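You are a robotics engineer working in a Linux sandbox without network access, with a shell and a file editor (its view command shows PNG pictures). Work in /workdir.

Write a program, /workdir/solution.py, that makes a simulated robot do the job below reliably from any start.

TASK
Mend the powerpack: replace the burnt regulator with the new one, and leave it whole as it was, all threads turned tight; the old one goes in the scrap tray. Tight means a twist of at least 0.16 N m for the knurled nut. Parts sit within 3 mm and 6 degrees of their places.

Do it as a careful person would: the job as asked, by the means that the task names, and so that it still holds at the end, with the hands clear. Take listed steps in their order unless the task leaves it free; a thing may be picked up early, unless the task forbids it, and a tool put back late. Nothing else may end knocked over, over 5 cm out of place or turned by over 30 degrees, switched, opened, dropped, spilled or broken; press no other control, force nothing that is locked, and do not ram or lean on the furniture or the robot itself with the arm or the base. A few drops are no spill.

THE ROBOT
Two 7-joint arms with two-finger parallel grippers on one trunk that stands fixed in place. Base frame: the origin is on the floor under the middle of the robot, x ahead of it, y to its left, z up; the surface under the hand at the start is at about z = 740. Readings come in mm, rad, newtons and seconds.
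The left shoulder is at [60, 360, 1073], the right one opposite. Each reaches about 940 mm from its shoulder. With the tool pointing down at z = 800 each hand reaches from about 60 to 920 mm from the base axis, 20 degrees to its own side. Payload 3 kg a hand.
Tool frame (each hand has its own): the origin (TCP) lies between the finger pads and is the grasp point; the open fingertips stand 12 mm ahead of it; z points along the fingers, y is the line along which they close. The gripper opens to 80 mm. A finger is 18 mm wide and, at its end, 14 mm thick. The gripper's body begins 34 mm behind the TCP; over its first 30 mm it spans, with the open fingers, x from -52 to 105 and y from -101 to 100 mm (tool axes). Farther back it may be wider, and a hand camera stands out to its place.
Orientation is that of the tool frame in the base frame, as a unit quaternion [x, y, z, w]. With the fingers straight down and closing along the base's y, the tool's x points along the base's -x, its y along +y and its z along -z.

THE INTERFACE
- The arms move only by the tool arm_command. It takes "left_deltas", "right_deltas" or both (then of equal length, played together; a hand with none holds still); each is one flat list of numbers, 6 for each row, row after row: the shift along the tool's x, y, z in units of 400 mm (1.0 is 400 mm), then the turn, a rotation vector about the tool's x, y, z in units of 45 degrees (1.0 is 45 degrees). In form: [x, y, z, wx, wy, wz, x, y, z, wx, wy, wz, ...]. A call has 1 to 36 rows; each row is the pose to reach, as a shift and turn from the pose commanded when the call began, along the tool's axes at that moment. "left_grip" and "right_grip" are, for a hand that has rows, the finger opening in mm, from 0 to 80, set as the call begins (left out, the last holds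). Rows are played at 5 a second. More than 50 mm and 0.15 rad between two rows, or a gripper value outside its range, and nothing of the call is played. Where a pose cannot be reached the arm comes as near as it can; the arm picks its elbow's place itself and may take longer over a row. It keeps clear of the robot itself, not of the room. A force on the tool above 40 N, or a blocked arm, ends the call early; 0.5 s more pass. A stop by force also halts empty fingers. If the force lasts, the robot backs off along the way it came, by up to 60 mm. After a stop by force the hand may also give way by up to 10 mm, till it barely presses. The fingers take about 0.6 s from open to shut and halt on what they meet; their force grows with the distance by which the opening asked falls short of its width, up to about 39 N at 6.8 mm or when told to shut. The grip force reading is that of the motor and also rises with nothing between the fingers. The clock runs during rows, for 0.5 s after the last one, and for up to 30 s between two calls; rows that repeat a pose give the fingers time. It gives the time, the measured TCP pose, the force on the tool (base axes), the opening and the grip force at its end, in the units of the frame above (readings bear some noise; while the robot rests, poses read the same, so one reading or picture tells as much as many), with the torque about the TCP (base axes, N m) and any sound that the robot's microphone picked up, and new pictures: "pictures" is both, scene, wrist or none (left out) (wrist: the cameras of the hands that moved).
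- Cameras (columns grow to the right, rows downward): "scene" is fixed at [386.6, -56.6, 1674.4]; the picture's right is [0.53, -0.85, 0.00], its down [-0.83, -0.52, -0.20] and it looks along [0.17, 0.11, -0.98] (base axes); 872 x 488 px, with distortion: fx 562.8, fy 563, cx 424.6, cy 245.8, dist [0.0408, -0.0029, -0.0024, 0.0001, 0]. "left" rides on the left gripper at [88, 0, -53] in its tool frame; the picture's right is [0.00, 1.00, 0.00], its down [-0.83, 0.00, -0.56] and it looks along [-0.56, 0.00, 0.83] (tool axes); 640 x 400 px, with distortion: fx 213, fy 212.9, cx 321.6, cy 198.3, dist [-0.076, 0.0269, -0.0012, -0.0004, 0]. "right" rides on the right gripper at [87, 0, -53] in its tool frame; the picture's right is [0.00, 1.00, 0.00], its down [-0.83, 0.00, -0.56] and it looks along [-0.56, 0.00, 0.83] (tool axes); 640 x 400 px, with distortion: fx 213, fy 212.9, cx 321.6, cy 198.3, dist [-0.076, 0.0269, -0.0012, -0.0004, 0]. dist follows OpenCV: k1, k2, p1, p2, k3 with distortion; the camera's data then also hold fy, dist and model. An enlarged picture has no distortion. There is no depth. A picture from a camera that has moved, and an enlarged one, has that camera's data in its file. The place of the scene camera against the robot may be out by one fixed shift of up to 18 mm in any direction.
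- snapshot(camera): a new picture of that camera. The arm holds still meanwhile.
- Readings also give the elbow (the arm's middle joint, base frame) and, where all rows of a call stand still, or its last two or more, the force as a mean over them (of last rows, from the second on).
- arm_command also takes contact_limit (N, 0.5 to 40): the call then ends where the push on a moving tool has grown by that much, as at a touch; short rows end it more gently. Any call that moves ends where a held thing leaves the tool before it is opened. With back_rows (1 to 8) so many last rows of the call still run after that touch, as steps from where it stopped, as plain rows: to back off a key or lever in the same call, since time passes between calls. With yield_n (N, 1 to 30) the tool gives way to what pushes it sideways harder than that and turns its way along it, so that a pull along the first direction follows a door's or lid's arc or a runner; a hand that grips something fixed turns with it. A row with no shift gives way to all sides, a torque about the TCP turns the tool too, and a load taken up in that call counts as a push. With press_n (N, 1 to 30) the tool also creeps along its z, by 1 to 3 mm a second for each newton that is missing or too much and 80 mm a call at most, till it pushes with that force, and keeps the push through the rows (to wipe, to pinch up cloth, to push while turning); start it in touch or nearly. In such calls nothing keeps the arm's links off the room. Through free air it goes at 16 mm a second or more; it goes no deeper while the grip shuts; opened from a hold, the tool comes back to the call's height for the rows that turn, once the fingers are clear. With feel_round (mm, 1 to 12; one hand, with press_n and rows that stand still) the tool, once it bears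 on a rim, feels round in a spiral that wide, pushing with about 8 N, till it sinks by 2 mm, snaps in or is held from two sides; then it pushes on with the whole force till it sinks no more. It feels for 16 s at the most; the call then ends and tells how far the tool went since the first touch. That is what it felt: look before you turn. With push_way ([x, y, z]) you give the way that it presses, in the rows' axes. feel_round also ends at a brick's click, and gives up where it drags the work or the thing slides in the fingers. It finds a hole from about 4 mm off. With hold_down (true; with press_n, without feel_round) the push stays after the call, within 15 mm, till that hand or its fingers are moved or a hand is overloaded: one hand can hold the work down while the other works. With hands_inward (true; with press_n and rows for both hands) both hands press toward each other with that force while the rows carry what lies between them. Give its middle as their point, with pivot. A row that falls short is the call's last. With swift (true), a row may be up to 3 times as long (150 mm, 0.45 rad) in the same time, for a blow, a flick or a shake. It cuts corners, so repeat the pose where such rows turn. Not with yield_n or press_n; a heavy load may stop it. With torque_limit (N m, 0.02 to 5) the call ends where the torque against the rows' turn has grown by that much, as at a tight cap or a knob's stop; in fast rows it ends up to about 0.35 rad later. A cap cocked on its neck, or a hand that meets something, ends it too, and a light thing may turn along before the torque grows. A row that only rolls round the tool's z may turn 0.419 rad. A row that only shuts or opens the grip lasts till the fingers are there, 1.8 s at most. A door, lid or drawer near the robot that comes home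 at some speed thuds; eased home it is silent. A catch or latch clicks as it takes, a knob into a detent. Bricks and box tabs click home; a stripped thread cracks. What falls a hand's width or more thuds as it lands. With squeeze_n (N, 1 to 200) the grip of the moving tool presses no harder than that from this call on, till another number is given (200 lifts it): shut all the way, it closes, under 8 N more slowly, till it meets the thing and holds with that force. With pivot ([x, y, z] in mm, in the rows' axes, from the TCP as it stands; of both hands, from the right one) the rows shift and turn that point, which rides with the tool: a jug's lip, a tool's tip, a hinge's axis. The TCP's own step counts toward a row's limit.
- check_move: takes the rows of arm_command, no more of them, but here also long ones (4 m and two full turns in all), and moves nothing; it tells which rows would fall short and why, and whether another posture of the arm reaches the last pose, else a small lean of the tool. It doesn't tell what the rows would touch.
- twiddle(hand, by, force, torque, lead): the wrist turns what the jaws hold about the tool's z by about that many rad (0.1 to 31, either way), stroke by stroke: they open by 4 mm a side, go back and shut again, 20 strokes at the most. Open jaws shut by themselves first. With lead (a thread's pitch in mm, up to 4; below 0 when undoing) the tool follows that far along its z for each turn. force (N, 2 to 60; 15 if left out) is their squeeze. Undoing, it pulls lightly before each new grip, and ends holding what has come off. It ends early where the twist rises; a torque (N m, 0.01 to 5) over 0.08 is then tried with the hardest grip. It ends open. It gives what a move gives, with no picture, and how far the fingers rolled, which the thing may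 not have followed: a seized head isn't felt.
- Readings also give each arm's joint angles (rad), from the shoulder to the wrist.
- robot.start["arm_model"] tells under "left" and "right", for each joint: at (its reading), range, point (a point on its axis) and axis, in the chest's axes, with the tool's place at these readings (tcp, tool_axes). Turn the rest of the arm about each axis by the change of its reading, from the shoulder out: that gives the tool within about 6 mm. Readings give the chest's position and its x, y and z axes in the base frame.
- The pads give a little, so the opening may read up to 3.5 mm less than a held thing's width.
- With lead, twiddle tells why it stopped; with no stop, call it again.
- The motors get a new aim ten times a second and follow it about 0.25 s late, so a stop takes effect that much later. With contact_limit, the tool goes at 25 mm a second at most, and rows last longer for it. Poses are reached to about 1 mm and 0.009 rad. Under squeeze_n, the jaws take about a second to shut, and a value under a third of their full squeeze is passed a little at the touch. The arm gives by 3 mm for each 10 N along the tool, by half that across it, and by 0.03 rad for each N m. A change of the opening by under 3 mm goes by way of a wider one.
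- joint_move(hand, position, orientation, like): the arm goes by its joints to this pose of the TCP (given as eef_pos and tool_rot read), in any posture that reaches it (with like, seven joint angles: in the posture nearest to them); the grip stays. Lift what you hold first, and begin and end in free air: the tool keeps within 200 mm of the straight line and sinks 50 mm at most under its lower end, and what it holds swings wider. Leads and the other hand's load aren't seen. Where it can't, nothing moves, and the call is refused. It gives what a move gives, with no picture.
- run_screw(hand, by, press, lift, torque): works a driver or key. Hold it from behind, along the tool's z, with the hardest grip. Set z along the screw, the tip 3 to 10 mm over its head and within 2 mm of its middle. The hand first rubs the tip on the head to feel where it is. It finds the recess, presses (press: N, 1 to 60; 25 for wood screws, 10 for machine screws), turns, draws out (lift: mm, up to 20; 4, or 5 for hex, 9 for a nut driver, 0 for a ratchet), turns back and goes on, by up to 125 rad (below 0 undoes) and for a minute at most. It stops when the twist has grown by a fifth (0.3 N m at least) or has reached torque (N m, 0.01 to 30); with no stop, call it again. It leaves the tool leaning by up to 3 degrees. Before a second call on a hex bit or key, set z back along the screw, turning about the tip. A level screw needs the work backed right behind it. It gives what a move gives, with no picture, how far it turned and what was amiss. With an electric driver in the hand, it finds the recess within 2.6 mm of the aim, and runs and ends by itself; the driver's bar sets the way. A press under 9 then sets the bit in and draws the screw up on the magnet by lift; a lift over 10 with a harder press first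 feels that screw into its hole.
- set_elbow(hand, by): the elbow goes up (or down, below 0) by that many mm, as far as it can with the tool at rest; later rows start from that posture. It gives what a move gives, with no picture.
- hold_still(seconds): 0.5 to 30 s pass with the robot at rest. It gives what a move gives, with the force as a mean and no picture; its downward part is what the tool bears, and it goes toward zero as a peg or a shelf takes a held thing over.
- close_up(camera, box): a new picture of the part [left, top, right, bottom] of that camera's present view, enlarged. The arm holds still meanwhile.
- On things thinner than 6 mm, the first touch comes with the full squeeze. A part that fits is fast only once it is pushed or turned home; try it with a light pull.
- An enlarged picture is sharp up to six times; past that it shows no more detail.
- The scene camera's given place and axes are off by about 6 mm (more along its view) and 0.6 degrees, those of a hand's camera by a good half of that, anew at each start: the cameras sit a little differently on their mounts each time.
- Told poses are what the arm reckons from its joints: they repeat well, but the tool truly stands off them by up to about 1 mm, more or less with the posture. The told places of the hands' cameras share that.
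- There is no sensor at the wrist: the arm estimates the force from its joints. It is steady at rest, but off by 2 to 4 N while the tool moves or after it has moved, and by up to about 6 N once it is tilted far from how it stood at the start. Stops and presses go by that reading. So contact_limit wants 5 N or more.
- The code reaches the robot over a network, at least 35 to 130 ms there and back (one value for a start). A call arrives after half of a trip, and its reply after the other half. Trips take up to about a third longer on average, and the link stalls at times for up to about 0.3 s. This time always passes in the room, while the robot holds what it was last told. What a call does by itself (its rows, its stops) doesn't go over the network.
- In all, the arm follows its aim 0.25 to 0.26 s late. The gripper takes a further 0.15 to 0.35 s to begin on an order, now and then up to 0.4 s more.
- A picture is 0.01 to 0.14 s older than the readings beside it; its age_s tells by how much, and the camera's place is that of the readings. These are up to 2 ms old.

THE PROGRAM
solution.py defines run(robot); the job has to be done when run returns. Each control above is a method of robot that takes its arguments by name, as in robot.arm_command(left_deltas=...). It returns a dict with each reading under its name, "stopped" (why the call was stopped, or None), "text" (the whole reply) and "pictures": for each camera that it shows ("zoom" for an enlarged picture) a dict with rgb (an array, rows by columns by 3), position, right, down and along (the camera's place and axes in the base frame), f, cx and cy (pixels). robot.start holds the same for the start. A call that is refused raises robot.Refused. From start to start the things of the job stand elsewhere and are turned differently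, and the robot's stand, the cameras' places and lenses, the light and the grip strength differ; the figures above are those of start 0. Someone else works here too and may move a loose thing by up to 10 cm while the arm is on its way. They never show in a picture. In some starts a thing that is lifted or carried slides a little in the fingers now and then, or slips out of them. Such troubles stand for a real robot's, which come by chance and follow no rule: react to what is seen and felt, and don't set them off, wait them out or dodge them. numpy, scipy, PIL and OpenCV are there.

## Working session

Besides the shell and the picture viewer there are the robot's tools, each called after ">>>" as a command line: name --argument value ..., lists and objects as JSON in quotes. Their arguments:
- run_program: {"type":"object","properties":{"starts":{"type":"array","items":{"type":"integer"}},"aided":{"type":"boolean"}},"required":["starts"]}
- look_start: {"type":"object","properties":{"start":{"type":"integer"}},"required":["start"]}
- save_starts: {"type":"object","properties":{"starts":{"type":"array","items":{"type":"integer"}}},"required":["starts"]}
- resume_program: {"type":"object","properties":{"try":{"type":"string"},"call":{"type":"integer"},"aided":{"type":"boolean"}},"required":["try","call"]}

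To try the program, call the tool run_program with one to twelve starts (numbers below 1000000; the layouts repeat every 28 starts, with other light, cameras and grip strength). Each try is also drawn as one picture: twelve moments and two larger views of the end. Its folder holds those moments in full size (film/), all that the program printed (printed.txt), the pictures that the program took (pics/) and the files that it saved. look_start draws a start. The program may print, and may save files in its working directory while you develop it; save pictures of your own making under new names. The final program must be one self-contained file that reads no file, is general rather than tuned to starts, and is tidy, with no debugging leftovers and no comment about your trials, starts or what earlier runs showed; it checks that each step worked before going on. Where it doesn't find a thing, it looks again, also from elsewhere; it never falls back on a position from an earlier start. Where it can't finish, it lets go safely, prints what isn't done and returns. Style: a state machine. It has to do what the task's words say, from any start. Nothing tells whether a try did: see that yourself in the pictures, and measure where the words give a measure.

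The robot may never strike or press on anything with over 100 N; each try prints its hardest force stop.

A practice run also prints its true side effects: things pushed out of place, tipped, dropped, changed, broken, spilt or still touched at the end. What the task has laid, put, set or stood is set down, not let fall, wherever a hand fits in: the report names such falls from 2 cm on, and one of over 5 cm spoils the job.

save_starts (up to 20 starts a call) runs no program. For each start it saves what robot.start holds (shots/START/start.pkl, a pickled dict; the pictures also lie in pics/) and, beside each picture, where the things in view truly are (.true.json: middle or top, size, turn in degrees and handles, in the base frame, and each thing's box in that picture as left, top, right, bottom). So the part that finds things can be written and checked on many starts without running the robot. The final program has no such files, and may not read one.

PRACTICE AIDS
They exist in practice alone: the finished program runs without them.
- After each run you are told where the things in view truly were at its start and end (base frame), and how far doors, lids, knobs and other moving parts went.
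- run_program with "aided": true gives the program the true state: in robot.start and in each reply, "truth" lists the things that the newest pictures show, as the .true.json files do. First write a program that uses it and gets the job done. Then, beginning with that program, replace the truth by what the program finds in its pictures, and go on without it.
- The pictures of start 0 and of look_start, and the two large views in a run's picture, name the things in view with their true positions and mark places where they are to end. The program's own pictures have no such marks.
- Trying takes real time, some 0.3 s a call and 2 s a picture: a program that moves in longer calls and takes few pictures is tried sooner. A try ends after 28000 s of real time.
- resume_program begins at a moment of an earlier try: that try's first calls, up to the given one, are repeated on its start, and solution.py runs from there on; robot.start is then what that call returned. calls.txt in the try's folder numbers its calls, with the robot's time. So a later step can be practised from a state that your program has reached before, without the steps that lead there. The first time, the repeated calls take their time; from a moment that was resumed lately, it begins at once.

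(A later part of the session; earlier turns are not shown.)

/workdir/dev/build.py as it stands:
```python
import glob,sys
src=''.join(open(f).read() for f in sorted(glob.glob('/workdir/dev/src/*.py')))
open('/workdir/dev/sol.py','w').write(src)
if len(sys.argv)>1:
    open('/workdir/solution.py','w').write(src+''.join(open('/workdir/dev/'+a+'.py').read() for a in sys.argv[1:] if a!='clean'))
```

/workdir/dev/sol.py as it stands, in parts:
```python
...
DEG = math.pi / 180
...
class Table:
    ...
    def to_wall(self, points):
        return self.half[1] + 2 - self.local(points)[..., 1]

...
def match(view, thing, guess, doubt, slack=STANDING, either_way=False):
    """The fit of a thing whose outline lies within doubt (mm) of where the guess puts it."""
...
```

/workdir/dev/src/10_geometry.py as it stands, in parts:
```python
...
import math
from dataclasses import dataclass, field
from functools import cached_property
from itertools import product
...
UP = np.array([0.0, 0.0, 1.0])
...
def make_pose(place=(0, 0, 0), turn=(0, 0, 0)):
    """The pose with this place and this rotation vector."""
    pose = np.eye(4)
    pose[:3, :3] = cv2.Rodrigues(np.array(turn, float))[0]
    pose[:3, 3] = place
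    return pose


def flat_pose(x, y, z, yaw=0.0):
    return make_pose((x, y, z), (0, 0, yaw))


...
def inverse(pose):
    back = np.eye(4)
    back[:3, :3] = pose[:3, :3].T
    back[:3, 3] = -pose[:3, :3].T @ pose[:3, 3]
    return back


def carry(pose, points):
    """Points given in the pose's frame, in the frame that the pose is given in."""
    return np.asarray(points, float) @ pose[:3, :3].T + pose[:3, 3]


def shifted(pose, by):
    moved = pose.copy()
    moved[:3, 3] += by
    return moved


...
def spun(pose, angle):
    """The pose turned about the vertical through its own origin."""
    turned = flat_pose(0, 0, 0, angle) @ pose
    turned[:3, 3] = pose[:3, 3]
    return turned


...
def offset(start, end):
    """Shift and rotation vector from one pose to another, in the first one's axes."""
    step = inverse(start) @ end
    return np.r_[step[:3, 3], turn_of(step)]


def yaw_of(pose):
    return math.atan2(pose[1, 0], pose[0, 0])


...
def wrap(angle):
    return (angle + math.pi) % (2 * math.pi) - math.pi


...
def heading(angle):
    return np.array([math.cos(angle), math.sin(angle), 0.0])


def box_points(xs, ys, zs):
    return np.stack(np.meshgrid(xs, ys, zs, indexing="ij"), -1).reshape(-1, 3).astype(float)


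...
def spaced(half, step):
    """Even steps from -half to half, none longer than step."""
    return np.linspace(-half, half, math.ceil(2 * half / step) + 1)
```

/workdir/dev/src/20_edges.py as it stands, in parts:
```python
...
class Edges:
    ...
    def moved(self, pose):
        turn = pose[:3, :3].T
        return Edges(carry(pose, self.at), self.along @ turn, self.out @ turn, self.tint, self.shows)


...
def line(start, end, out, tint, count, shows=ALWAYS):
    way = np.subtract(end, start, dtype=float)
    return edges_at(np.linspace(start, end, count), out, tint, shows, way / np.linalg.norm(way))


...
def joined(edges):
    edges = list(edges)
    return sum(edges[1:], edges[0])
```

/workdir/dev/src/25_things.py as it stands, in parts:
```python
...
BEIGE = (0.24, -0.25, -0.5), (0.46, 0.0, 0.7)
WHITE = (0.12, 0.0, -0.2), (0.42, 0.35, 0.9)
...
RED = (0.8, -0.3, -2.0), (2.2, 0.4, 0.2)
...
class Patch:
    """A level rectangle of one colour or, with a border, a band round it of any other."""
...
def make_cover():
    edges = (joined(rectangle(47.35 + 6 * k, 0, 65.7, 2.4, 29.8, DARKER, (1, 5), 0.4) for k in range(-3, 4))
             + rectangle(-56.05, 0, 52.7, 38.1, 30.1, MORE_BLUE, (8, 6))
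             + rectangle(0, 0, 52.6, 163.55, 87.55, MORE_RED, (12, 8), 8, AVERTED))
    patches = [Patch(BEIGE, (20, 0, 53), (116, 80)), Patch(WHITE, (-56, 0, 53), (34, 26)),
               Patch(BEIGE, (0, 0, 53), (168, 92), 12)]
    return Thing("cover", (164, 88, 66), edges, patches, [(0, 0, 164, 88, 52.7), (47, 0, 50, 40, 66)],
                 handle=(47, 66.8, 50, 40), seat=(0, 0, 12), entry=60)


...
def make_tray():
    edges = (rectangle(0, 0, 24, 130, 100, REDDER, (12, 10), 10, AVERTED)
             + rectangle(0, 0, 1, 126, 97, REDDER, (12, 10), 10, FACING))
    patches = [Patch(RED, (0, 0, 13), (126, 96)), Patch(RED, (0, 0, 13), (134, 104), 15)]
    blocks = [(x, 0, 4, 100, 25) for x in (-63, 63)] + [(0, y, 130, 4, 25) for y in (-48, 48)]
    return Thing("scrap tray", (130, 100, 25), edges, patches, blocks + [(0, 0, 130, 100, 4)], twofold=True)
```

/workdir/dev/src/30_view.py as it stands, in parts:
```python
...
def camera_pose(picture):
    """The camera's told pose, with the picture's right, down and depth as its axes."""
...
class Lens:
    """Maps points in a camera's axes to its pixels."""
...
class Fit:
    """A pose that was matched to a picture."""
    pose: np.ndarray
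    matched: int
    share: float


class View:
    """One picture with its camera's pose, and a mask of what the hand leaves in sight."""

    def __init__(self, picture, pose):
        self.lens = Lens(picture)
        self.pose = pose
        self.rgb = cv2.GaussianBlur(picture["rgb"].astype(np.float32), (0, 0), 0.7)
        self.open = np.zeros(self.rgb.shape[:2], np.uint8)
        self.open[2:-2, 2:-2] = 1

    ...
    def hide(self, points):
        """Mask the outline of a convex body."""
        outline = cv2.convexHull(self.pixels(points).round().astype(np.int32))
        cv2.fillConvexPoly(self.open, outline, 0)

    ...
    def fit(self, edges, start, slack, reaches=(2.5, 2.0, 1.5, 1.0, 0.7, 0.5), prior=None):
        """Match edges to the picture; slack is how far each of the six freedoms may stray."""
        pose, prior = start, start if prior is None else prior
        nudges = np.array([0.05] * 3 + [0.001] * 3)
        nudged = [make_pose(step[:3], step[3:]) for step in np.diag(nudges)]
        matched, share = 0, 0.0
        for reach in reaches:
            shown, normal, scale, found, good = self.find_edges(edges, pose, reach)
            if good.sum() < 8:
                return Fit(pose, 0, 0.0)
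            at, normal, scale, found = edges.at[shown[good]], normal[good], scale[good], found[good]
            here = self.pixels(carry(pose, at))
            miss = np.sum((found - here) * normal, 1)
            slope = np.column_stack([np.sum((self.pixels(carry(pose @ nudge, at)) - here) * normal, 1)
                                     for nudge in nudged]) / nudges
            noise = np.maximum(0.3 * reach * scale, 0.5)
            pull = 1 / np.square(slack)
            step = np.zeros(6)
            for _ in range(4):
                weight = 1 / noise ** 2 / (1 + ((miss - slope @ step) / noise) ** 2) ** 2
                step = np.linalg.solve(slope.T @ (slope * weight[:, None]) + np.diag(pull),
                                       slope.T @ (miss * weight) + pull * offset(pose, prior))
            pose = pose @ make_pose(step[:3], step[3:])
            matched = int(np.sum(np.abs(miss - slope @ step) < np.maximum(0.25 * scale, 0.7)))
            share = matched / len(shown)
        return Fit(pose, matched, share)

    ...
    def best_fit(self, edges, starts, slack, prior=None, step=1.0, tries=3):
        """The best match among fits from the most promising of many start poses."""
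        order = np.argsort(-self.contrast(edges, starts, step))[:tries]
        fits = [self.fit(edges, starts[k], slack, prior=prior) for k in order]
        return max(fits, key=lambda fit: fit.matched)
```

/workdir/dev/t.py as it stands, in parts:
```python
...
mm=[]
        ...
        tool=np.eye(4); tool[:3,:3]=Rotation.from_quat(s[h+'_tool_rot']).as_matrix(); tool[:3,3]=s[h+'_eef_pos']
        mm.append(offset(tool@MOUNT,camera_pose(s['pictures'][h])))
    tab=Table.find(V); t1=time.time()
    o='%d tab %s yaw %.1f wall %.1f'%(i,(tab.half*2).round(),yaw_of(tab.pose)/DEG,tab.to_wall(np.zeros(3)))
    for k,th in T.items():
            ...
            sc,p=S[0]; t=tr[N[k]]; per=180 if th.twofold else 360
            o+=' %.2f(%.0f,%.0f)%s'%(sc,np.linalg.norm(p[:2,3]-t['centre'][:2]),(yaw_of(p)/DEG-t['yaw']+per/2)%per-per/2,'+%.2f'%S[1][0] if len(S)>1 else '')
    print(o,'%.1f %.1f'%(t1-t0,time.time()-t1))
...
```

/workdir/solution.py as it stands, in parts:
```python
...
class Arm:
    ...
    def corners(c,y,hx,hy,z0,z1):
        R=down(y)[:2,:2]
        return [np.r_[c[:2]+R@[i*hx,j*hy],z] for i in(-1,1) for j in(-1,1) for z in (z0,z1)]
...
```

```bash
cd /workdir && python3 - <<'EOF'
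p='dev/src/25_things.py'; s=open(p).read()
s=s.replace('''    patches = [Patch(BEIGE, (20, 0, 53), (116, 80)), Patch(WHITE, (-56, 0, 53), (34, 26)),
               Patch(BEIGE, (0, 0, 53), (168, 92), 12)]
''','''    patches = [Patch(BEIGE, (20, 0, 53), (116, 80)), Patch(WHITE, (-56, 0, 53), (34, 26)),
               Patch(BEIGE, (-56, 30, 53), (44, 22)), Patch(BEIGE, (-56, -30, 53), (44, 22)),
               Patch(BEIGE, (0, 0, 53), (168, 92), 12)]
''')
s=s.replace('''    patches = [Patch(RED, (0, 0, 13), (126, 96)), Patch(RED, (0, 0, 13), (134, 104), 15)]
''','''    patches = [Patch(RED, (0, 0, 24), (128, 98)), Patch(RED, (0, 0, 1), (124, 94)),
               Patch(RED, (0, 0, 13), (134, 104), 15)]
''')
open(p,'w').write(s)
p='dev/t.py'; s=open(p).read()
s=s.replace("mm.append(offset(tool@MOUNT,camera_pose(s['pictures'][h])))","mm.append(offset(tool@MOUNT,camera_pose(s['pictures'][h])))\n        if np.abs(mm[-1][:3]).max()>0.5: print('   mount',i,h,mm[-1]*[1,1,1,1e3,1e3,1e3],s['pictures'][h].get('age_s'))")
s=s.replace("o='%d tab %s yaw %.1f wall %.1f'%(i,(tab.half*2).round(),yaw_of(tab.pose)/DEG,tab.to_wall(np.zeros(3)))","o=str(i)")
s=s.replace("""o+=' %.2f(%.0f,%.0f)%s'%(sc,np.linalg.norm(p[:2,3]-t['centre'][:2]),(yaw_of(p)/DEG-t['yaw']+per/2)%per-per/2,'+%.2f'%S[1][0] if len(S)>1 else '')""",
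"""f=match(v,th,p,6); e=lambda p:(np.linalg.norm(p[:2,3]-t['centre'][:2]),(yaw_of(p)/DEG-t['yaw']+per/2)%per-per/2)
            o+=' %.2f(%.0f,%.0f)>%.2f(%.1f,%.0f)'%(sc,*e(p),f.share,*e(f.pose))""")
open(p,'w').write(s)
EOF
python3 dev/build.py; python3 dev/t.py
```

```text
   mount 0 left [ 0.08 -1.87  0.18 -1.3   0.24  0.75] 0.048
   mount 0 right [ 0.74  0.17 -0.16 -1.92  0.16  0.71] 0.049
0 | cover 0.66(2,3)>0.89(1.7,1) -- | new 0.94(3,1)>0.99(2.1,1) 0.86(0,1)>0.96(0.6,1) | tray 0.93(2,-0)>1.00(0.8,-0) 0.61(12,-0)>0.80(2.5,0) 0.1 2.3
1 | cover 0.54(3,5)>0.90(1.2,-0) 0.44(12,12)>0.27(12.9,8) | new 0.94(1,1)>0.79(1.2,0) 0.89(3,1)>0.93(1.4,0) | tray 0.90(2,-4)>0.82(0.8,-0) 0.79(1,-4)>1.00(1.3,-0) 0.1 2.4
2 | cover 0.66(6,-2)>0.98(2.4,0) 0.83(2,-2)>0.57(0.7,-0) | new 0.92(2,0)>0.99(1.9,-0) 0.87(2,0)>0.91(0.5,-0) | tray 0.77(6,-0)>0.80(2.6,1) 0.81(6,-0)>0.69(2.9,-0) 0.1 2.5
3 | cover 0.59(2,-1)>0.99(1.2,-1) 0.85(2,-1)>0.96(1.3,-0) | new 0.78(1,5)>0.82(0.7,0) 0.91(2,5)>0.83(1.1,0) | tray 0.76(2,3)>1.00(1.0,0) 0.92(1,3)>0.57(1.0,0) 0.1 2.2
4 | cover 0.53(3,3)>0.73(0.3,-1) 0.62(4,3)>0.80(3.0,0) | new 0.87(1,3)>0.88(0.4,0) 0.94(3,3)>0.90(2.1,-0) | tray 0.88(1,0)>1.00(0.2,-0) 0.79(3,0)>0.73(1.9,-0) 0.1 2.2
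5 | cover 0.66(5,0)>0.90(3.3,-0) 0.66(2,0)>0.67(0.6,0) | new 0.90(3,-1)>0.88(2.9,0) 0.97(1,-1)>0.88(0.5,-0) | tray 0.79(7,0)>0.86(2.5,0) 0.68(14,0)>0.93(1.2,0) 0.1 2.3
6 | cover 0.64(1,-2)>1.00(0.9,-1) 0.70(4,-2)>0.91(2.3,-0) | new 0.75(1,2)>0.87(0.1,0) 0.95(2,2)>0.88(2.0,1) | tray 0.76(9,0)>0.82(2.6,0) 0.70(5,0)>0.75(5.3,-0) 0.1 2.3
7 | cover 0.68(3,2)>0.94(1.5,-0) 0.72(1,2)>0.95(2.0,1) | new 0.88(1,1)>0.88(2.4,-0) 0.87(3,1)>0.91(1.5,0) | tray 0.86(5,0)>0.77(3.3,0) 0.73(4,0)>0.91(6.4,0) 0.1 2.4
   mount 8 right [ 0.4   0.11  1.53  1.72 -1.42 -0.44] 0.036
8 | cover 0.50(3,-5)>1.00(1.3,-0) 0.59(5,-5)>0.94(0.6,-0) | new -- 0.93(2,0)>0.88(1.2,-0) | tray 0.67(4,-1)>1.00(1.1,0) 0.77(7,-1)>0.93(1.1,1) 0.1 2.1
9 | cover 0.52(5,3)>0.76(3.4,-0) 0.78(3,3)>0.96(1.1,-0) | new 0.89(5,1)>0.96(2.8,-0) 0.93(1,1)>0.93(1.2,-0) | tray 0.67(9,-0)>0.70(1.4,0) 0.79(2,-0)>1.00(1.1,-0) 0.1 1.9
10 | cover 0.48(4,3)>0.68(2.3,0) 0.67(6,3)>0.99(2.3,0) | new 0.83(2,-5)>0.91(2.4,-1) 0.96(2,3)>0.91(1.6,-0) | tray 0.68(8,-0)>1.00(0.9,0) 0.75(4,-0)>1.00(4.8,-0) 0.1 2.4
11 | cover 0.60(4,-1)>0.91(2.9,0) 0.75(3,-1)>0.94(0.7,-0) | new 0.80(5,-5)>0.82(3.6,-3) 0.75(1,2)>0.82(2.5,-1) | tray 0.50(8,-0)>0.68(6.0,-1) 0.47(16,-15)>0.59(22.6,-1) 0.1 2.4
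12 | cover 0.66(6,-2)>0.98(3.5,-0) 0.77(2,-2)>0.78(0.9,-1) | new 0.91(3,2)>0.90(3.4,0) 0.98(1,2)>0.90(1.2,-0) | tray 0.81(6,0)>0.95(5.4,-0) 0.75(12,0)>0.84(1.0,-0) 0.1 2.4
13 | cover 0.53(5,-3)>0.98(1.4,0) 0.64(4,5)>0.92(1.0,1) | new 0.93(1,-3)>0.82(0.9,-1) 0.93(1,5)>0.85(1.0,-2) | tray 0.76(3,-5)>1.00(1.3,-0) 0.67(11,-5)>0.82(1.5,-1) 0.1 2.2
14 | cover 0.79(4,1)>0.97(2.9,-0) 0.64(3,1)>0.71(3.1,0) | new 0.27(2,-19)>0.76(2.6,-1) 0.94(3,-4)>0.91(2.5,-0) | tray 0.91(3,0)>0.80(2.4,-0) 0.70(12,0)>0.77(5.0,0) 0.1 2.5
15 | cover 0.66(3,0)>0.93(1.4,1) -- | new 0.89(2,2)>0.85(1.2,0) 0.89(2,2)>0.91(0.9,-1) | tray 0.81(7,0)>0.89(1.3,-0) 0.71(10,0)>1.00(1.1,-0) 0.1 2.2
16 | cover 0.26(14,5)>0.71(8.8,-1) 0.59(6,-2)>0.84(1.5,0) | new 0.90(1,2)>0.88(2.8,0) 0.93(4,2)>0.85(3.2,-0) | tray 0.72(11,-0)>0.84(3.4,1) 0.71(13,-0)>0.77(6.1,-0) 0.1 2.2
17 | cover 0.56(7,2)>0.65(3.5,-1) 0.80(4,2)>0.88(0.7,-0) | new 0.84(6,-3)>0.84(3.4,-1) 0.89(1,4)>0.87(0.1,1) | tray 0.76(7,0)>0.80(1.3,1) 0.75(11,0)>0.71(1.5,0) 0.1 2.2
18 | cover 0.66(1,-2)>1.00(1.1,-0) 0.72(3,-2)>0.58(2.5,-1) | new 0.55(3,8)>0.86(0.5,0) 0.92(2,0)>0.90(1.6,1) | tray 0.94(3,-3)>0.97(1.5,0) 0.77(2,-3)>1.00(1.3,0) 0.1 2.3
19 | cover 0.63(2,-2)>0.70(1.7,-0) 0.46(2,-2)>0.75(0.4,1) | new 0.77(2,-3)>0.69(2.5,-1) 0.88(2,4)>0.88(1.3,0) | tray 0.77(5,0)>0.84(1.1,0) 0.60(24,0)>0.34(17.0,0) 0.1 2.3
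20 | cover 0.57(1,1)>0.96(0.9,-0) 0.62(4,1)>0.71(3.4,1) | new -- 0.93(4,2)>0.91(2.9,-0) | tray 0.74(2,1)>0.97(0.7,-0) 0.87(1,1)>1.00(2.7,-0) 0.1 2.3
21 | cover 0.68(2,-1)>0.99(1.2,0) 0.52(2,-1)>0.52(4.0,-0) | new 0.63(5,10)>0.95(0.6,0) 0.92(4,10)>0.91(3.5,0) | tray 0.81(5,-0)>0.89(2.5,0) 0.63(2,-0)>0.62(7.8,-0) 0.1 2.5
   mount 22 right [-0.6   0.6  -0.08  1.3   1.26 -0.39] 0.05
22 | cover 0.56(2,2)>0.96(0.8,-0) 0.68(2,2)>0.96(0.8,-0) | new 0.79(1,-1)>0.90(1.0,0) 0.97(1,-1)>0.88(1.2,1) | tray 0.77(7,0)>1.00(1.4,-0) 0.76(6,0)>0.86(0.7,-1) 0.1 2.4
23 | cover 0.40(7,1)>0.87(3.1,0) 0.82(7,1)>0.93(1.6,-0) | new 0.74(1,1)>0.82(6.0,1) 0.96(2,1)>0.88(2.2,0) | tray 0.69(12,-0)>0.84(5.4,1) 0.82(3,-0)>0.84(1.2,-0) 0.1 2.3
   mount 24 right [ 0.7  -0.   -0.28 -0.84 -0.82  0.94] 0.028
24 | cover 0.67(5,1)>0.92(3.8,-1) -- | new 0.95(2,4)>0.88(2.0,0) 0.83(6,4)>0.90(4.4,-0) | tray 0.77(9,-2)>0.80(5.3,-0) 0.30(39,-54)>0.00(31.8,-60) 0.1 2.3
   mount 25 right [ 0.57  0.05 -0.33 -0.86 -1.25  0.46] 0.045
25 | cover 0.60(2,-3)>0.74(2.1,-2) 0.48(6,-3)>0.39(1.4,1) | new 0.87(2,3)>0.88(1.7,0) 0.97(2,3)>0.93(1.4,1) | tray 0.75(8,0)>0.91(2.1,1) 0.68(14,0)>0.41(10.1,0) 0.1 2.2
26 | cover 0.56(5,-2)>0.36(4.7,0) 0.56(8,-2)>0.65(3.4,1) | new 0.81(2,8)>0.76(3.2,0) 0.95(2,0)>0.90(2.5,1) | tray 0.71(11,0)>0.82(4.7,1) 0.27(27,-30)>0.16(28.3,-40) 0.1 2.5
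27 | cover 0.65(1,1)>0.90(1.0,-0) -- | new 0.91(2,-2)>0.88(1.6,0) 0.84(1,-2)>0.93(3.0,1) | tray 0.77(6,-0)>0.84(2.0,0) 0.68(10,-0)>0.73(1.4,3) 0.1 2.3
900 | cover 0.54(5,3)>0.62(4.3,-1) 0.62(8,3)>0.85(5.7,-1) | new 0.90(2,-5)>0.85(2.2,1) 0.94(4,2)>0.91(3.9,0) | tray 0.91(3,-0)>1.00(2.5,-1) 0.78(5,-0)>0.73(5.4,-1) 0.1 2.0
   mount 901 left [-0.3  -0.07  0.55  0.91  0.74 -0.42] 0.033
901 | cover 0.67(2,0)>0.94(0.8,0) 0.68(2,0)>0.89(2.4,0) | new 0.89(2,-1)>0.88(1.3,-0) 0.91(2,-1)>1.00(1.5,-0) | tray 0.79(3,0)>0.91(2.1,0) 0.69(23,0)>0.50(21.6,0) 0.1 2.1
902 | cover 0.19(57,-62)>0.15(60.2,-66) 0.81(2,-2)>0.97(0.7,-0) | new 0.72(4,-13)>0.72(5.5,-1) 0.92(2,2)>0.96(0.8,0) | tray 0.63(14,0)>0.61(4.3,0) 0.78(2,0)>1.00(2.9,0) 0.1 2.3
903 | cover 0.69(2,2)>1.00(1.5,0) 0.80(3,2)>0.97(0.6,0) | new 0.85(4,1)>0.90(3.0,-0) 0.94(0,1)>0.91(1.1,0) | tray 0.83(2,-0)>0.77(1.7,0) 0.72(7,-0)>1.00(1.1,-0) 0.1 2.3
   mount 904 right [ 0.6   0.35  0.11  1.44 -0.16 -1.03] 0.03
904 | cover 0.66(3,3)>1.00(1.1,-0) -- | new 0.57(5,-14)>0.77(1.4,-1) 0.87(2,1)>0.88(0.7,-0) | tray 0.97(2,-1)>0.77(1.5,0) 0.69(10,-1)>0.79(1.5,0) 0.1 2.2
   mount 905 right [ 0.1   0.6  -0.08  0.3   1.88 -0.41] 0.021
905 | cover 0.10(25,-19)>0.12(20.7,-19) 0.88(5,4)>0.99(0.6,-0) | new 0.87(2,2)>1.00(1.8,0) 0.93(2,2)>0.93(1.7,-0) | tray 0.63(9,0)>0.70(1.6,1) 0.85(1,0)>0.97(1.2,-0) 0.1 2.1
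   mount 906 right [ 0.17  0.57  0.14  1.17 -1.88  0.18] 0.029
906 | cover 0.57(6,-4)>0.92(2.2,0) 0.66(4,3)>0.93(3.5,1) | new 0.89(1,-4)>0.94(2.0,-0) 0.97(4,3)>0.90(3.0,-0) | tray 0.83(4,0)>0.80(1.3,0) 0.71(13,0)>0.69(7.0,0) 0.1 2.3
907 | cover 0.67(2,-0)>1.00(0.9,0) 0.79(2,-0)>0.97(2.4,0) | new 0.84(3,3)>0.78(2.2,0) 0.84(5,-5)>0.84(2.7,-2) | tray 0.70(7,0)>0.93(2.0,1) 0.74(2,0)>1.00(3.9,0) 0.1 2.3
908 | cover 0.68(0,-2)>1.00(2.1,-1) 0.68(3,-2)>0.67(2.2,-0) | new 0.95(2,2)>0.97(2.1,0) 0.98(2,2)>0.88(0.8,0) | tray 0.86(7,0)>0.82(2.7,0) 0.67(20,0)>0.41(16.8,0) 0.1 2.1
909 | cover 0.56(4,-2)>0.94(3.0,0) 0.58(4,5)>0.99(0.3,0) | new 0.94(3,-2)>0.82(1.9,-0) 0.92(3,5)>0.82(0.9,-0) | tray 0.86(3,-4)>1.00(2.4,-0) 0.60(12,-4)>0.64(24.2,-1) 0.1 2.2
910 | cover 0.55(3,0)>0.93(1.6,0) 0.66(4,0)>0.89(4.7,-0) | new 0.94(0,-4)>0.84(1.4,0) 0.94(3,-4)>0.90(2.4,0) | tray 0.77(5,-0)>0.82(1.7,1) 0.72(6,-0)>1.00(7.1,-0) 0.1 2.4
911 | cover 0.66(4,0)>0.92(3.2,-0) 0.72(3,0)>0.33(0.4,-1) | new 0.89(1,2)>0.87(2.3,0) 0.85(2,-5)>0.52(1.0,-1) | tray 0.75(8,0)>0.86(2.8,0) 0.69(7,0)>0.69(1.8,-1) 0.1 2.2
912 | cover 0.65(4,-2)>0.95(2.2,1) 0.77(3,-2)>0.49(3.5,-1) | new 0.92(4,2)>0.85(1.7,0) 0.93(5,2)>0.79(3.3,-1) | tray 0.78(3,0)>0.98(3.4,1) 0.74(3,0)>0.69(2.5,-0) 0.1 2.1
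913 | cover 0.58(6,2)>0.92(2.9,0) 0.59(2,2)>0.77(0.8,-0) | new 0.91(5,4)>0.85(3.0,1) 0.90(3,-3)>0.91(0.5,0) | tray 0.81(2,0)>0.77(5.7,1) 0.63(16,0)>0.44(10.9,-0) 0.1 2.2
914 | cover 0.50(2,-2)>0.96(2.4,-1) 0.50(3,-2)>0.61(3.2,0) | new 0.26(5,8)>0.92(1.4,0) 0.95(3,0)>0.91(2.8,1) | tray 0.93(3,-3)>0.74(1.9,-0) 0.70(8,5)>1.00(5.2,1) 0.1 2.3
915 | cover 0.56(3,-2)>0.95(1.6,0) 0.61(5,-2)>0.92(0.8,0) | new 0.80(2,-4)>0.97(2.8,-0) 0.91(2,-4)>0.90(2.3,-0) | tray 0.81(7,-0)>0.91(1.7,0) 0.69(15,-0)>0.38(8.5,-0) 0.1 2.5
916 | cover 0.54(5,0)>0.89(2.2,-1) 0.58(2,0)>0.90(1.3,-1) | new 0.76(2,2)>0.82(1.5,-0) 0.95(1,2)>0.96(0.5,0) | tray 0.89(1,1)>1.00(1.4,-1) 0.83(1,1)>1.00(0.5,-0) 0.1 2.3
917 | cover 0.67(2,-1)>0.91(3.9,-0) 0.73(4,-1)>0.52(3.1,-0) | new 0.85(2,10)>0.91(1.8,0) 0.95(2,2)>0.90(1.9,-0) | tray 0.77(10,-0)>0.86(3.3,0) 0.72(5,-0)>0.93(3.2,-0) 0.1 2.5
   mount 918 right [-0.3   0.57  0.14 -0.5   0.27 -0.12] 0.029
918 | cover 0.73(2,2)>0.96(0.9,-0) 0.71(8,-6)>0.89(1.7,-0) | new 0.76(2,-1)>0.82(1.1,1) 0.95(4,-1)>0.91(2.3,-0) | tray 0.88(5,0)>0.85(0.6,-0) 0.77(1,0)>0.75(4.6,-1) 0.1 2.5
919 | cover 0.66(3,1)>1.00(1.3,-0) 0.62(3,1)>0.63(2.2,0) | new 0.73(3,1)>0.84(2.1,-0) 0.86(1,1)>0.90(1.7,0) | tray 0.74(9,-0)>0.93(0.4,0) 0.47(35,-0)>0.36(46.7,1) 0.1 2.6
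[ 0.07  0.    0.02  0.   -0.   -0.  ] [0.26 0.3  0.29 0.   0.   0.  ] [0.74 1.87 1.53 0.   0.   0.  ]
```

```bash
cd /workdir && cat > dev/src/40_arm.py <<'EOF'


# ---------------------------------------------------------------- the arms

ROW_UNITS = np.array([400.0] * 3 + [math.pi / 4] * 3)
MOUNT = make_pose((86.65, 0, -52.8), Rotation.from_matrix(
    [[0, -0.8269, -0.5624], [1, 0, 0], [0, -0.5624, 0.8269]]).as_rotvec())
WRIST_BACK, WRIST_ASIDE = 207.0, 88.0
WRIST_EASY, WRIST_LIMIT = 670.0, 706.0


def finger_edges(gap):
    """The edges of the dark finger pads, in the tool's frame."""
    edges = []
    for side in (-1, 1):
        def at(x, y, z):
            return x, side * (gap / 2 + y), z
        edges += [line(at(8.75, 2, 9.68), at(8.75, 7.5, 9.83), (0, 0, 1), DARKER, 5),
                  line(at(8.75, 9.46, 7), at(8.75, 9.46, -4), (0, side, 0), DARKER, 8),
                  line(at(6, 8.05, -5.78), at(-7, 8.05, -5.78), (0, side, 0), DARKER, 7),
                  line(at(-8.75, 1.5, -5.32), at(-8.75, 6.2, -5.44), (-1, 0, 0), DARKER, 5)]
    return joined(edges)


def hand_bodies(gap):
    """The convex parts of the hand that its own camera sees."""
    bodies = [box_points((-35, 35), (-101, 101), (-34, -45))]
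    for side in (-1, 1):
        pad = box_points((-10, 10), side * (gap / 2 + np.array([-0.5, 15.5])), (-7, 11.5))
        root = box_points((-13, 13), side * (gap / 2 + np.array([8, 32])), [-36])
        bodies += [pad, np.vstack([pad[np.abs(pad[:, 1]) > gap / 2 + 5], root])]
    return bodies


@lru_cache
def hand_points(gap):
    """Points all over the hand's outside, in the tool's frame."""
    points = [box_points((-30, -15, 0, 15, 30), spaced(84, 12), [-34]),
              box_points((-15, 0, 15), (-101, -92, 92, 101), (-34, -75)),
              box_points(np.linspace(45, 105, 6), spaced(21, 12), [-41]),
              box_points((-52, -41), (-20, 0, 20), [-45]), box_points([105], (-21, 21), [-75])]
    points += [[55 * heading(k * 30 * DEG) + UP * z for k in range(12)] for z in (-120, -260)]
    for outward, z in ((0, 12), (5, 12), (10, 12), (14.5, 12), (16.5, -6), (22, -20), (27, -34)):
        points.append(box_points(spaced(9, 6), (-gap / 2 - outward, gap / 2 + outward), [z]))
    return np.vstack(points)


def path(start, end, step, turn=0.14, spin=None):
    """Even poses from start (left out) to end; spin is the turn about the vertical on the way."""
    spin = wrap(yaw_of(end) - yaw_of(start)) if spin is None else spin
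    shift, lean = end[:3, 3] - start[:3, 3], offset(start, spun(end, -spin))[3:]
    count = max(1, math.ceil(np.linalg.norm(shift) / step),
                math.ceil((abs(spin) + np.linalg.norm(lean)) / turn))
    return [shifted(spun(start @ make_pose(turn=lean * part), spin * part), shift * part)
            for part in np.arange(1, count + 1) / count]


class Arm:
    """One arm with its gripper and camera."""

    def __init__(self, robot, hand):
        self.robot, self.hand, self.reading = robot, hand, robot.start
        model = robot.start["arm_model"][hand]
        self.shoulder = np.add(robot.start["chest position"], model["point"][0])
        self.rolls = np.sort(np.multiply(model["range"][6], np.sign(model["axis"][6][2])))
        self.aim = self.pose        # where the tool settles under the present command
        self.settled = 1            # free moves that this estimate rests on
        self.mount = MOUNT
        self.load = None            # the thing in the fingers
        self.held = None            # its pose in the tool's frame
        self.parked = False

    @property
    def pose(self):
        turn = Rotation.from_quat(self.reading[self.hand + "_tool_rot"]).as_rotvec()
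        return make_pose(self.reading[self.hand + "_eef_pos"], turn)

    @property
    def gap(self):
        return self.reading[self.hand + "_finger_gap"]

    # ------------------------------------------------------------ reach

    def posture(self, tools):
        """For one tool pose or many: the wrist's distance from the shoulder, and its roll."""
        x, y, z = np.einsum("...ij,...i->j...", tools[..., :3, :3], self.shoulder - tools[..., :3, 3])
        middle = self.rolls.mean()
        return np.hypot(np.hypot(x, y) - WRIST_ASIDE, z + WRIST_BACK), middle + wrap(np.arctan2(y, x) - middle)

    def strain(self, tools):
        """A cost that grows towards the limits of the arm, and is infinite beyond them."""
        reach, roll = self.posture(tools)
        spare = np.minimum(roll - self.rolls[0], self.rolls[1] - roll)
        cost = (np.maximum(reach - WRIST_EASY, 0) / 10) ** 2 + 0.4 * np.abs(roll) + 8 * np.maximum(0.7 - spare, 0)
        return np.where((reach < WRIST_LIMIT) & (spare > 0.25), cost, np.inf)

    def spin_between(self, start, end):
        """The turn about the vertical from one tool pose to another that the wrist can make."""
        roll = self.posture(end)[1] - self.posture(start)[1]
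        return roll + wrap(yaw_of(end) - yaw_of(start) - roll)

    def points(self):
        """The hand and what it holds, in the tool's frame."""
        points = hand_points(round(self.gap))
        if self.load:
            points = np.vstack([points, carry(self.held, self.load.corners())])
        return points

    # ------------------------------------------------------------ moves

    def play(self, poses, grip=None, free=True, **options):
        """Pass through these poses; False if the arm stopped short. Free: nothing is touched."""
        if grip is not None:
            options[self.hand + "_grip"] = float(grip)
        while poses:
            rows = np.array([offset(self.aim, pose) for pose in poses[:36]])
            count = 1 + np.argmax(np.append(np.linalg.norm(rows[:-1, 3:], axis=1) > 2.7, True))
            options[self.hand + "_deltas"] = (rows[:count] / ROW_UNITS).ravel().tolist()
            self.reading = self.robot.arm_command(**options)
            options.pop(self.hand + "_grip", None)
            self.aim, poses = poses[count - 1], poses[count:]
            miss = offset(self.aim, self.pose)
            short = np.linalg.norm(miss[:3]) > 8 or np.linalg.norm(miss[3:]) > 0.1
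            if self.reading["stopped"] or short or "press_n" in options:
                self.aim, self.settled = self.pose, 0
                return not self.reading["stopped"] and (not short or "press_n" in options)
            if free:
                self.settled = min(self.settled + 1, 4)
                self.aim = self.aim @ make_pose(miss[:3] / self.settled, miss[3:] / self.settled)
        return True

    def move(self, goal, step=40.0, **options):
        return self.play(path(self.aim, goal, step), **options)

    def rise(self, by, step=15.0, **options):
        return self.move(shifted(self.aim, UP * by), step, **options)

    def set_fingers(self, gap, **options):
        self.play([self.aim], grip=gap, free=False, **options)

    def roll(self, angle, turn=0.4, **options):
        """Turn the tool about its own z; a positive angle tightens."""
        count = math.ceil(abs(angle) / turn)
        return self.play([self.aim @ flat_pose(0, 0, 0, angle * (k + 1) / count) for k in range(count)],
                         **options)

    # ------------------------------------------------------------ the camera

    def calibrate(self, picture):
        """Learn from the fingers in a picture how the camera truly sits; False if they don't match."""
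        edges = finger_edges(self.gap).moved(inverse(MOUNT))
        starts = [make_pose(shift) for shift in box_points(spaced(8, 1.6), spaced(8, 1.6), spaced(16, 2))]
        fit = View(picture, np.eye(4)).best_fit(edges, starts, (2.5, 2.5, 4, 0.0035, 0.0035, 0.0035),
                                                prior=np.eye(4), step=1.5)
        if fit.share > 0.6:
            self.mount = MOUNT @ inverse(fit.pose)
        return fit.share > 0.6

    def view(self, picture):
        tool = camera_pose(picture) @ inverse(MOUNT)
        view = View(picture, tool @ self.mount, tool)
        for body in hand_bodies(self.gap):
            view.hide(carry(tool, body))
        return view

    def snapshot(self):
        return self.view(self.robot.snapshot(camera=self.hand)["pictures"][self.hand])

    def zoom(self, points):
        """An enlarged picture of these points, or None where they lie outside the camera's field."""
        lens = Lens(self.robot.start["pictures"][self.hand])
        pixels = lens.pixels(carry(inverse(self.pose @ self.mount), points))
        pixels = pixels[pixels[:, 0] > -1e3]
        if not len(pixels):
            return None
        low, high = np.clip(pixels.min(0), 0, lens.size), np.clip(pixels.max(0), 0, lens.size)
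        if np.min(high - low) < 8:
            return None
        half = np.max(np.append((high - low) / lens.size, 1 / 6)) * lens.size / 2
        middle = np.clip((low + high) / 2, half, lens.size - half)
        box = np.r_[middle - half, middle + half].round().astype(int).tolist()
        return self.robot.close_up(camera=self.hand, box=box)["pictures"]["zoom"]
EOF
python3 - <<'EOF'
p='/workdir/dev/src/10_geometry.py'; s=open(p).read()
s=s.replace("import cached_property","import cached_property, lru_cache").replace("from dataclasses import dataclass, field","from dataclasses import dataclass")
open(p,'w').write(s)
p='/workdir/dev/src/30_view.py'; s=open(p).read()
s=s.replace('''    def __init__(self, picture, pose):
        self.lens = Lens(picture)
        self.pose = pose
''','''    def __init__(self, picture, pose, tool=None):
        self.lens = Lens(picture)
        self.pose, self.tool = pose, tool
''')
s=s.replace('''    matched: int
    share: float
''','''    matched: int
    shown: int

    @property
    def share(self):
        return self.matched / max(self.shown, 1)
''')
s=s.replace("        matched, share = 0, 0.0\n","").replace("return Fit(pose, 0, 0.0)","return Fit(pose, 0, len(shown))")
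s=s.replace('''            matched = int(np.sum(np.abs(miss - slope @ step) < np.maximum(0.25 * scale, 0.7)))
            share = matched / len(shown)
        return Fit(pose, matched, share)''','''        matched = np.abs(miss - slope @ step) < np.maximum(0.3 * scale, 0.7)
        return Fit(pose, int(matched.sum()), len(shown))''')
open(p,'w').write(s)
EOF
python3 - <<'EOF'
import pickle
par,poses=pickle.load(open('/workdir/dev/ba1.pkl','rb')); print({k:round(float(v),2) for k,v in par.items()})
EOF
grep -h "stop stopped" runs/0{06,08,09,10,11}_start1/printed.txt | sed 's/ q \[[^]]*\]//' | cut -c1-260 | head -12; sed -n '/^def run/,$p' runs/009_start1/solution.py | head -40; sed 's/ q \[[^]]*\]//; s/ J \[[^]]*\]//' runs/009_start1/printed.txt | cut -c1-230 | tail -30
```

```text
{'fx': 8.75, 'fx2': 8.75, 'tipz': 9.83, 'tips': 0.15, 'fy': 9.45, 'fy2': 9.47, 'sy': 8.05, 'sy2': 8.05, 'sz': -5.79, 'sz2': -5.77, 'bz': -5.44, 'bs': -0.12, 'sx': 47.35, 'sp': 6.0, 'sh': 65.74, 'sw': 2.4, 'sl': 29.81, 'lx': -56.05, 'lh': 52.67, 'll': 38.13, 'lw': 30.13, 'oh': 52.61, 'ol': 163.55, 'ow': 87.54, 'rlh': 15.99, 'rll': 25.09, 'rlw': 26.09, 'rh': 17.97, 'rb': 3.55, 'rs': 2.36, 'rl': 51.99, 'rw': 34.02, 'nr': 11.8, 'nh': 3.2, 'nz': 3.0, 'nr2': 11.8}
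go [740. 120. 745.] | t 216.8 p [739.4, 120.4, 754.0] F [-0.8, -1.2, 0.5] T [-0.05, -0.13, 0.03] gap 22.8 21.7 J [0.208, 0.986, 0.168, 1.4, -0.208, 0.775, -0.33] stop stopped in row 1 (left hand): the force on the tool changed by as much as was asked; the comm
go [620. 140. 750.] | t 262.9 p [620.8, 140.2, 762.5] F [1.2, 0.6, -0.3] T [-0.2, 0.06, -0.02] gap 37.4 21.1 J [0.454, 0.672, -0.075, 1.981, 0.096, 0.496, 1.096] stop stopped in row 1 (left hand): the force on the tool changed by as much as was asked; the comm
go [503. 105. 750.] | t 284.3 p [502.1, 105.9, 762.0] F [0.3, 1.0, 1.2] T [-0.16, -0.05, -0.03] gap 33.4 20.9 J [0.593, 0.508, -0.058, 2.323, 0.101, 0.309, 1.293] stop stopped in row 1 (left hand): the force on the tool changed by as much as was asked; the com
go [592.  -41.4 775. ] | t 318.9 p [592.1, -41.3, 778.8] F [1.6, -0.7, 0.7] T [-0.22, 0.2, 0.02] gap 33.4 22.0 stop stopped in row 18 (left hand): the force on the tool changed by as muc
go [592.  -41.4 790. ] | t 340.3 p [591.5, -41.3, 797.0] F [0.1, -0.1, 1.9] T [-0.17, 0.03, 0.05] gap 37.7 22.1 stop stopped in row 10 (left hand): the force on the tool changed by as muc
go [591.5 -41.4 812. ] | t 364.4 p [591.3, -41.6, 818.5] F [0.0, -0.8, 1.9] T [-0.08, 0.12, 0.05] gap 39.6 37.1 stop stopped in row 12 (left hand): the force on the tool changed by as muc
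go [651.4 -38.3 820. ] | t 384.6 p [651.1, -38.5, 828.4] F [0.6, 0.9, -0.9] T [-0.14, -0.06, -0.03] gap 22.8 21.5 stop stopped in row 5 (left hand): the force on the tool changed by as much
def run(robot):
    a=Arm(robot,'left')
    n=np.array([1,-1,0])/2**.5; u=np.array([1,1,0])/2**.5
    a.go(n*440+u*600+[0,0,900],down(135),grip=40)
    a.snap('a')
    for dy in [0,15,30,45,60,90,120,150,180,150,90,0,-15,-30,-45,-60,-90,-120]:
        a.go(n*470+u*600+[0,0,800],down(135+dy),quiet=True)
        if dy in (150,90,0) and 0: continue
        r=a.go(n*600+u*600+[0,0,800],contact_limit=5,quiet=True)
        print(dy,'d',round(a.p@n,1),a.F,r['left_ft_torque'],r['stopped'] and r['stopped'][:80], [x for x in r['text'].split('\n') if 'leant' in x])
        a.go(n*470+u*600+[0,0,800],quiet=True)
go [735.4 113.1 900. ] | t 2.4 p [734.9, 113.1, 900.5] F [-0.2, -0.7, 0.8] T [0.04, 0.0, -0.1] gap 40.1 0.0 stop None
0 d 533.2 [0.2 0.1 0.9] [-0.03, 0.02, -0.03] None []
15 d 533.8 [ 0.  -0.6  0.7] [0.0, 0.04, -0.02] None []
30 d 533.3 [ 0.  -0.4  0.9] [-0.06, 0.02, -0.07] None []
45 d 518.9 [ 0.5  0.  -0.8] [-0.11, 0.13, -0.05] stopped in row 4 (left hand): the force on the tool changed by as much as was as []
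60 d 506.3 [ 0.8 -0.8 -0.4] [-0.05, 0.04, -0.19] stopped in row 2 (left hand): the force on the tool passed its limit at 40 N (th []
90 d 496.0 [ 0.5 -1.2  0.5] [0.04, 0.04, -0.03] stopped in row 2 (left hand): the force on the tool changed by as much as was as []
120 d 506.1 [-4.7  1.6  3.3] [-0.15, -0.58, -0.12] stopped in row 2 (left hand): the force on the tool changed by as much as was as []
150 d 499.4 [-0.4 -0.5  0.6] [0.02, -0.13, -0.01] stopped in row 2 (left hand): the force on the tool changed by as much as was as []
180 d 471.1 [ 0.  -1.9  0.3] [0.04, 0.0, -0.06] None []
150 d 470.2 [0.  1.2 0.7] [-0.21, 0.03, -0.13] None []
90 d 471.4 [ 0.2 -0.6  0.3] [-0.04, 0.01, -0.17] None []
0 d 471.2 [0.3 1.1 0.6] [-0.27, 0.04, -0.15] None []
-15 d 471.2 [-0.1  0.8  0.5] [-0.27, 0.1, -0.04] None []
-30 d 470.7 [0.  0.3 1.4] [-0.15, -0.09, -0.11] None []
-45 d 470.5 [-0.8  0.2  0. ] [-0.22, -0.03, 0.04] None []
-60 d 470.9 [-0.8  0.3 -0.7] [-0.08, -0.14, -0.02] None []
-90 d 471.1 [-0.4  1.   0.8] [-0.26, -0.06, -0.03] None []
-120 d 470.8 [-0.5  0.1 -0.4] [-0.12, -0.14, 0.02] None []
```

```bash
cd /workdir && sed -n '/^def run/,$p' runs/011_start1/solution.py | tail -22; sed 's/ q \[[^]]*\]//; s/ J \[[^]]*\]//' runs/011_start1/printed.txt | grep -v "stops so far" | cut -c1-200 | tail -22;  sed 's/ q \[[^]]*\]//; s/ J \[[^]]*\]//' runs/012_start1/printed.txt | grep -v "stops so far"| cut -c1-200 | head -16; grep -h -o "stopped in row.*" runs/0*_start1/printed.txt runs/0*_start1/calls.txt | sed 's/row [0-9]*/row N/' | sort | uniq -c | sort -rn | head; head -5 runs/012_start1/calls.txt | cut -c1-300
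```

```text
    a.go(grip=50); a.up(40); look('c',v+[0,0,775]); a.up(40)
    a.go([620,140,850],down(225),grip=56)
    a.go([620,140,790]); a.fine([620,140,760],down(225))
    a.go(grip=0,squeeze_n=25,hold=3)
    a.up(90); a.go(v+[0,0,850],down(ya)); look('d',v+[0,0,770])
    a.fine(v+[0,0,812],down(ya)); T('heat sink')
    a.go(v+[0,0,790],contact_limit=6,step=2); T('heat sink')
    a.go(grip=54); a.up(40); look('e',v+[0,0,785]); a.up(60)
    a.go([720.5,190.5,900],down(225),grip=60)
    a.go([720.5,190.5,830]); a.fine([720.5,190.5,806.3],down(225))
    a.go(grip=0,squeeze_n=200,hold=3)
    a.up(100); a.go(v+0.5*ex+[0,0,905],down(ya)); a.snap('f')
    a.fine(v+0.5*ex+[0,0,885],down(ya)); T('powerpack cover')
    a.go(v+0.5*ex+[0,0,835],contact_limit=6,step=5); T('powerpack cover')
    a.go(v+0.5*ex+[0,0,812],contact_limit=6,step=2); T('powerpack cover')
    a.go(grip=56); a.up(60); a.snap('g')
    a.go([739,121,860],down(135),grip=40)
    a.go([739,121,790]); a.fine([739.3,120.6,754],down(135))
    a.go(grip=0,squeeze_n=25,hold=3)
    a.up(100); N=c-14*ex
    a.go(N+[0,0,850],down(200)); a.fine(N+[0,0,832],down(200)); T('knurled nut')
    a.go(N+[0,0,820],contact_limit=6,step=1); T('knurled nut')
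   fine [-0.14 -0.51 -0.4 ] 0.0071 -> [0.86 0.49 0.1 ]
{'name': 'powerpack cover', 'centre': [637.0, -39.0, 851.0], 'size': [164.0, 88.0, 66.0], 'yaw': -177.0, 'tilt': 0, 'foot_top_z': [818.0, 885.0]}
go [591.5 -41.4 835. ] | t 361.3 p [591.1, -41.5, 835.2] F [0.0, -0.5, -0.7] T [-0.13, 0.01, 0.1] gap 39.6 37.3 stop 
{'name': 'powerpack cover', 'centre': [637.0, -39.0, 802.0], 'size': [164.0, 88.0, 66.0], 'yaw': -177.0, 'tilt': 0, 'foot_top_z': [769.0, 835.0]}
go [591.5 -41.4 812. ] | t 364.4 p [591.3, -41.6, 818.5] F [0.0, -0.8, 1.9] T [-0.08, 0.12, 0.05] gap 39.6 37.1 stop stopped in row 12 (left hand): the force on the tool changed by as muc
{'name': 'powerpack cover', 'centre': [637.0, -39.0, 785.0], 'size': [164.0, 88.0, 66.0], 'yaw': -177.0, 'tilt': 0, 'foot_top_z': [752.0, 818.0]}
go [591.3 -41.6 818.5] | t 365.7 p [591.3, -41.6, 818.4] F [0.6, -0.7, 1.3] T [-0.18, 0.02, 0.02] gap 56.4 0.1 stop 
go [591.3 -41.6 878.5] | t 366.7 p [591.2, -41.4, 878.3] F [0.7, 0.7, -2.0] T [-0.25, 0.03, -0.08] gap 56.4 0.2 stop 
go [739. 121. 860.] | t 369.1 p [739.5, 120.0, 859.9] F [-0.1, -0.2, 0.2] T [-0.12, -0.03, -0.04] gap 40.6 0.1 stop 
go [739. 121. 790.] | t 370.1 p [739.2, 120.5, 790.0] F [-0.5, -0.3, 0.4] T [-0.11, -0.13, -0.05] gap 40.6 0.2 stop 
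   fine [ 0.3  0.7 -0.1] 0.0051 -> [ 0.  -0.7  0.7]
   fine [ 0.  -0.7  0.7] 0.0042 -> [-0.5 -0.2  0. ]
   fine [-0.5 -0.2  0. ] 0.0081 -> [-0.2  0.6 -0.3]
go [739.1 120.4 754.6] | t 375.7 p [739.4, 119.9, 754.2] F [0.0, -0.1, 0.2] T [-0.18, -0.02, 0.0] gap 22.8 21.9 stop 
go [739.1 120.4 854.6] | t 376.9 p [739.1, 120.8, 854.1] F [-0.2, -1.2, -1.4] T [-0.01, -0.08, -0.03] gap 22.8 21.9 stop 
go [651.4 -38.3 850. ] | t 379.6 p [651.3, -38.9, 850.3] F [0.9, -0.5, 0.2] T [-0.01, 0.11, -0.04] gap 22.8 21.4 stop 
   fine [ 0.18  0.63 -0.2 ] 0.0006 -> [-0.42 -0.27  0.6 ]
   fine [-0.42 -0.27  0.6 ] 0.0029 -> [-0.32 -0.37 -0.3 ]
   fine [-0.32 -0.37 -0.3 ] 0.0029 -> [ 0.48  0.63 -0.4 ]
{'name': 'knurled nut', 'centre': [650.0, -39.0, 822.0], 'size': [24.0, 24.0, 15.0], 'yaw': -175.0, 'tilt': 1, 'foot_top_z': [815.0, 830.0]}
go [651.4 -38.3 820. ] | t 384.6 p [651.1, -38.5, 828.4] F [0.6, 0.9, -0.9] T [-0.14, -0.06, -0.03] gap 22.8 21.5 stop stopped in row 5 (left hand): the force on the tool changed by as much
{'name': 'knurled nut', 'centre': [651.0, -38.0, 818.0], 'size': [24.0, 24.0, 15.0], 'yaw': -175.0, 'tilt': 0, 'foot_top_z': [811.0, 826.0]}
go [651.4 -38.3 825.3] | t 387.0 p [651.1, -38.2, 825.3] F [-1.7, 1.6, 4.4] T [-0.18, -0.04, 0.03] gap 22.8 21.8 stop 
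   nut [811.0, 826.0] -175.0 0 base [637.0, -39.0, 776.0] -177.0
go [651.4 -38.3 825.3] | t 390.6 p [650.8, -38.6, 825.0] F [0.4, 0.9, 3.7] T [-0.25, 0.12, 0.02] gap 22.8 22.2 stop 
   nut [811.0, 826.0] 65.0 0 base [637.0, -39.0, 776.0] -177.0
go [650.8 -38.6 827. ] | t 391.9 p [650.8, -38.6, 825.0] F [1.6, 0.0, -1.4] T [-0.24, 0.1, 0.02] gap 22.8 21.9 stop 
rise 0.0
go [650.8 -38.6 825. ] | t 392.7 p [650.8, -38.6, 825.0] F [0.0, 1.2, 2.9] T [-0.19, 0.13, 0.06] gap 22.8 21.8 stop 
   nut [811.0, 826.0] 65.0 0 base [637.0, -39.0, 776.0] -177.0
go [651.4 -38.3 824.4] | t 402.8 p [650.8, -38.5, 824.1] F [-1.5, -2.5, 1.5] T [-0.11, -0.07, -0.05] gap 22.8 22.5 stop 
   nut [810.0, 825.0] -55.0 0 base [637.0, -39.0, 776.0] -177.0
go [651.4 -38.3 824. ] | t 412.7 p [650.9, -39.1, 824.0] F [-1.5, -1.9, 0.9] T [-0.04, 0.06, 0.01] gap 22.8 22.2 stop 
   nut [810.0, 825.0] -175.0 0 base [637.0, -39.0, 776.0] -177.0
go [651.4 -38.3 823.7] | t 422.5 p [650.8, -38.6, 823.5] F [-2.4, -2.6, -0.4] T [0.0, 0.01, 0.0] gap 22.8 22.1 stop 
   nut [810.0, 825.0] 64.0 0 base [637.0, -39.0, 776.0] -177.0
go [651.4 -38.3 823.4] | t 432.7 p [651.0, -38.4, 822.5] F [-2.1, -1.7, 0.0] T [-0.15, -0.02, -0.03] gap 22.8 21.8 stop 
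   nut [809.0, 824.0] -56.0 0 base [637.0, -39.0, 776.0] -177.0
      4 stopped in row N (left hand): the force on the tool changed by as much as was asked; the commanded pose now lies on the row's line, as far along as the tool got"]
      4 stopped in row N (left hand): the force on the tool changed by as much as was asked; the commanded pose now lies on the row's line, as far along as the tool got
      4 stopped in row N (left hand): the force on the tool changed by as much as was as []
      3 stopped in row N (left hand): the force on the tool changed by as much as was a ['stops so far: 1, the hardest at 40 N']
      3 stopped in row N (left hand): the force on the tool changed by as muc
      1 stopped in row N (left hand): the torque grew by the amount asked; the commanded pose is now the measured one
      1 stopped in row N (left hand): the torque grew by the amount asked; the
      1 stopped in row N (left hand): the force on the tool passed its limit at 40 N (th []
      1 stopped in row N (left hand): the force on the tool passed its limit at 40 N (t ['stops so far: 1, the hardest at 40 N']
      1 stopped in row N (left hand): the force on the tool changed by as much
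1 2.6 s arm_command
2 3.6 s arm_command
3 4.9 s arm_command
4 6.9 s arm_command
5 8.7 s arm_command
```

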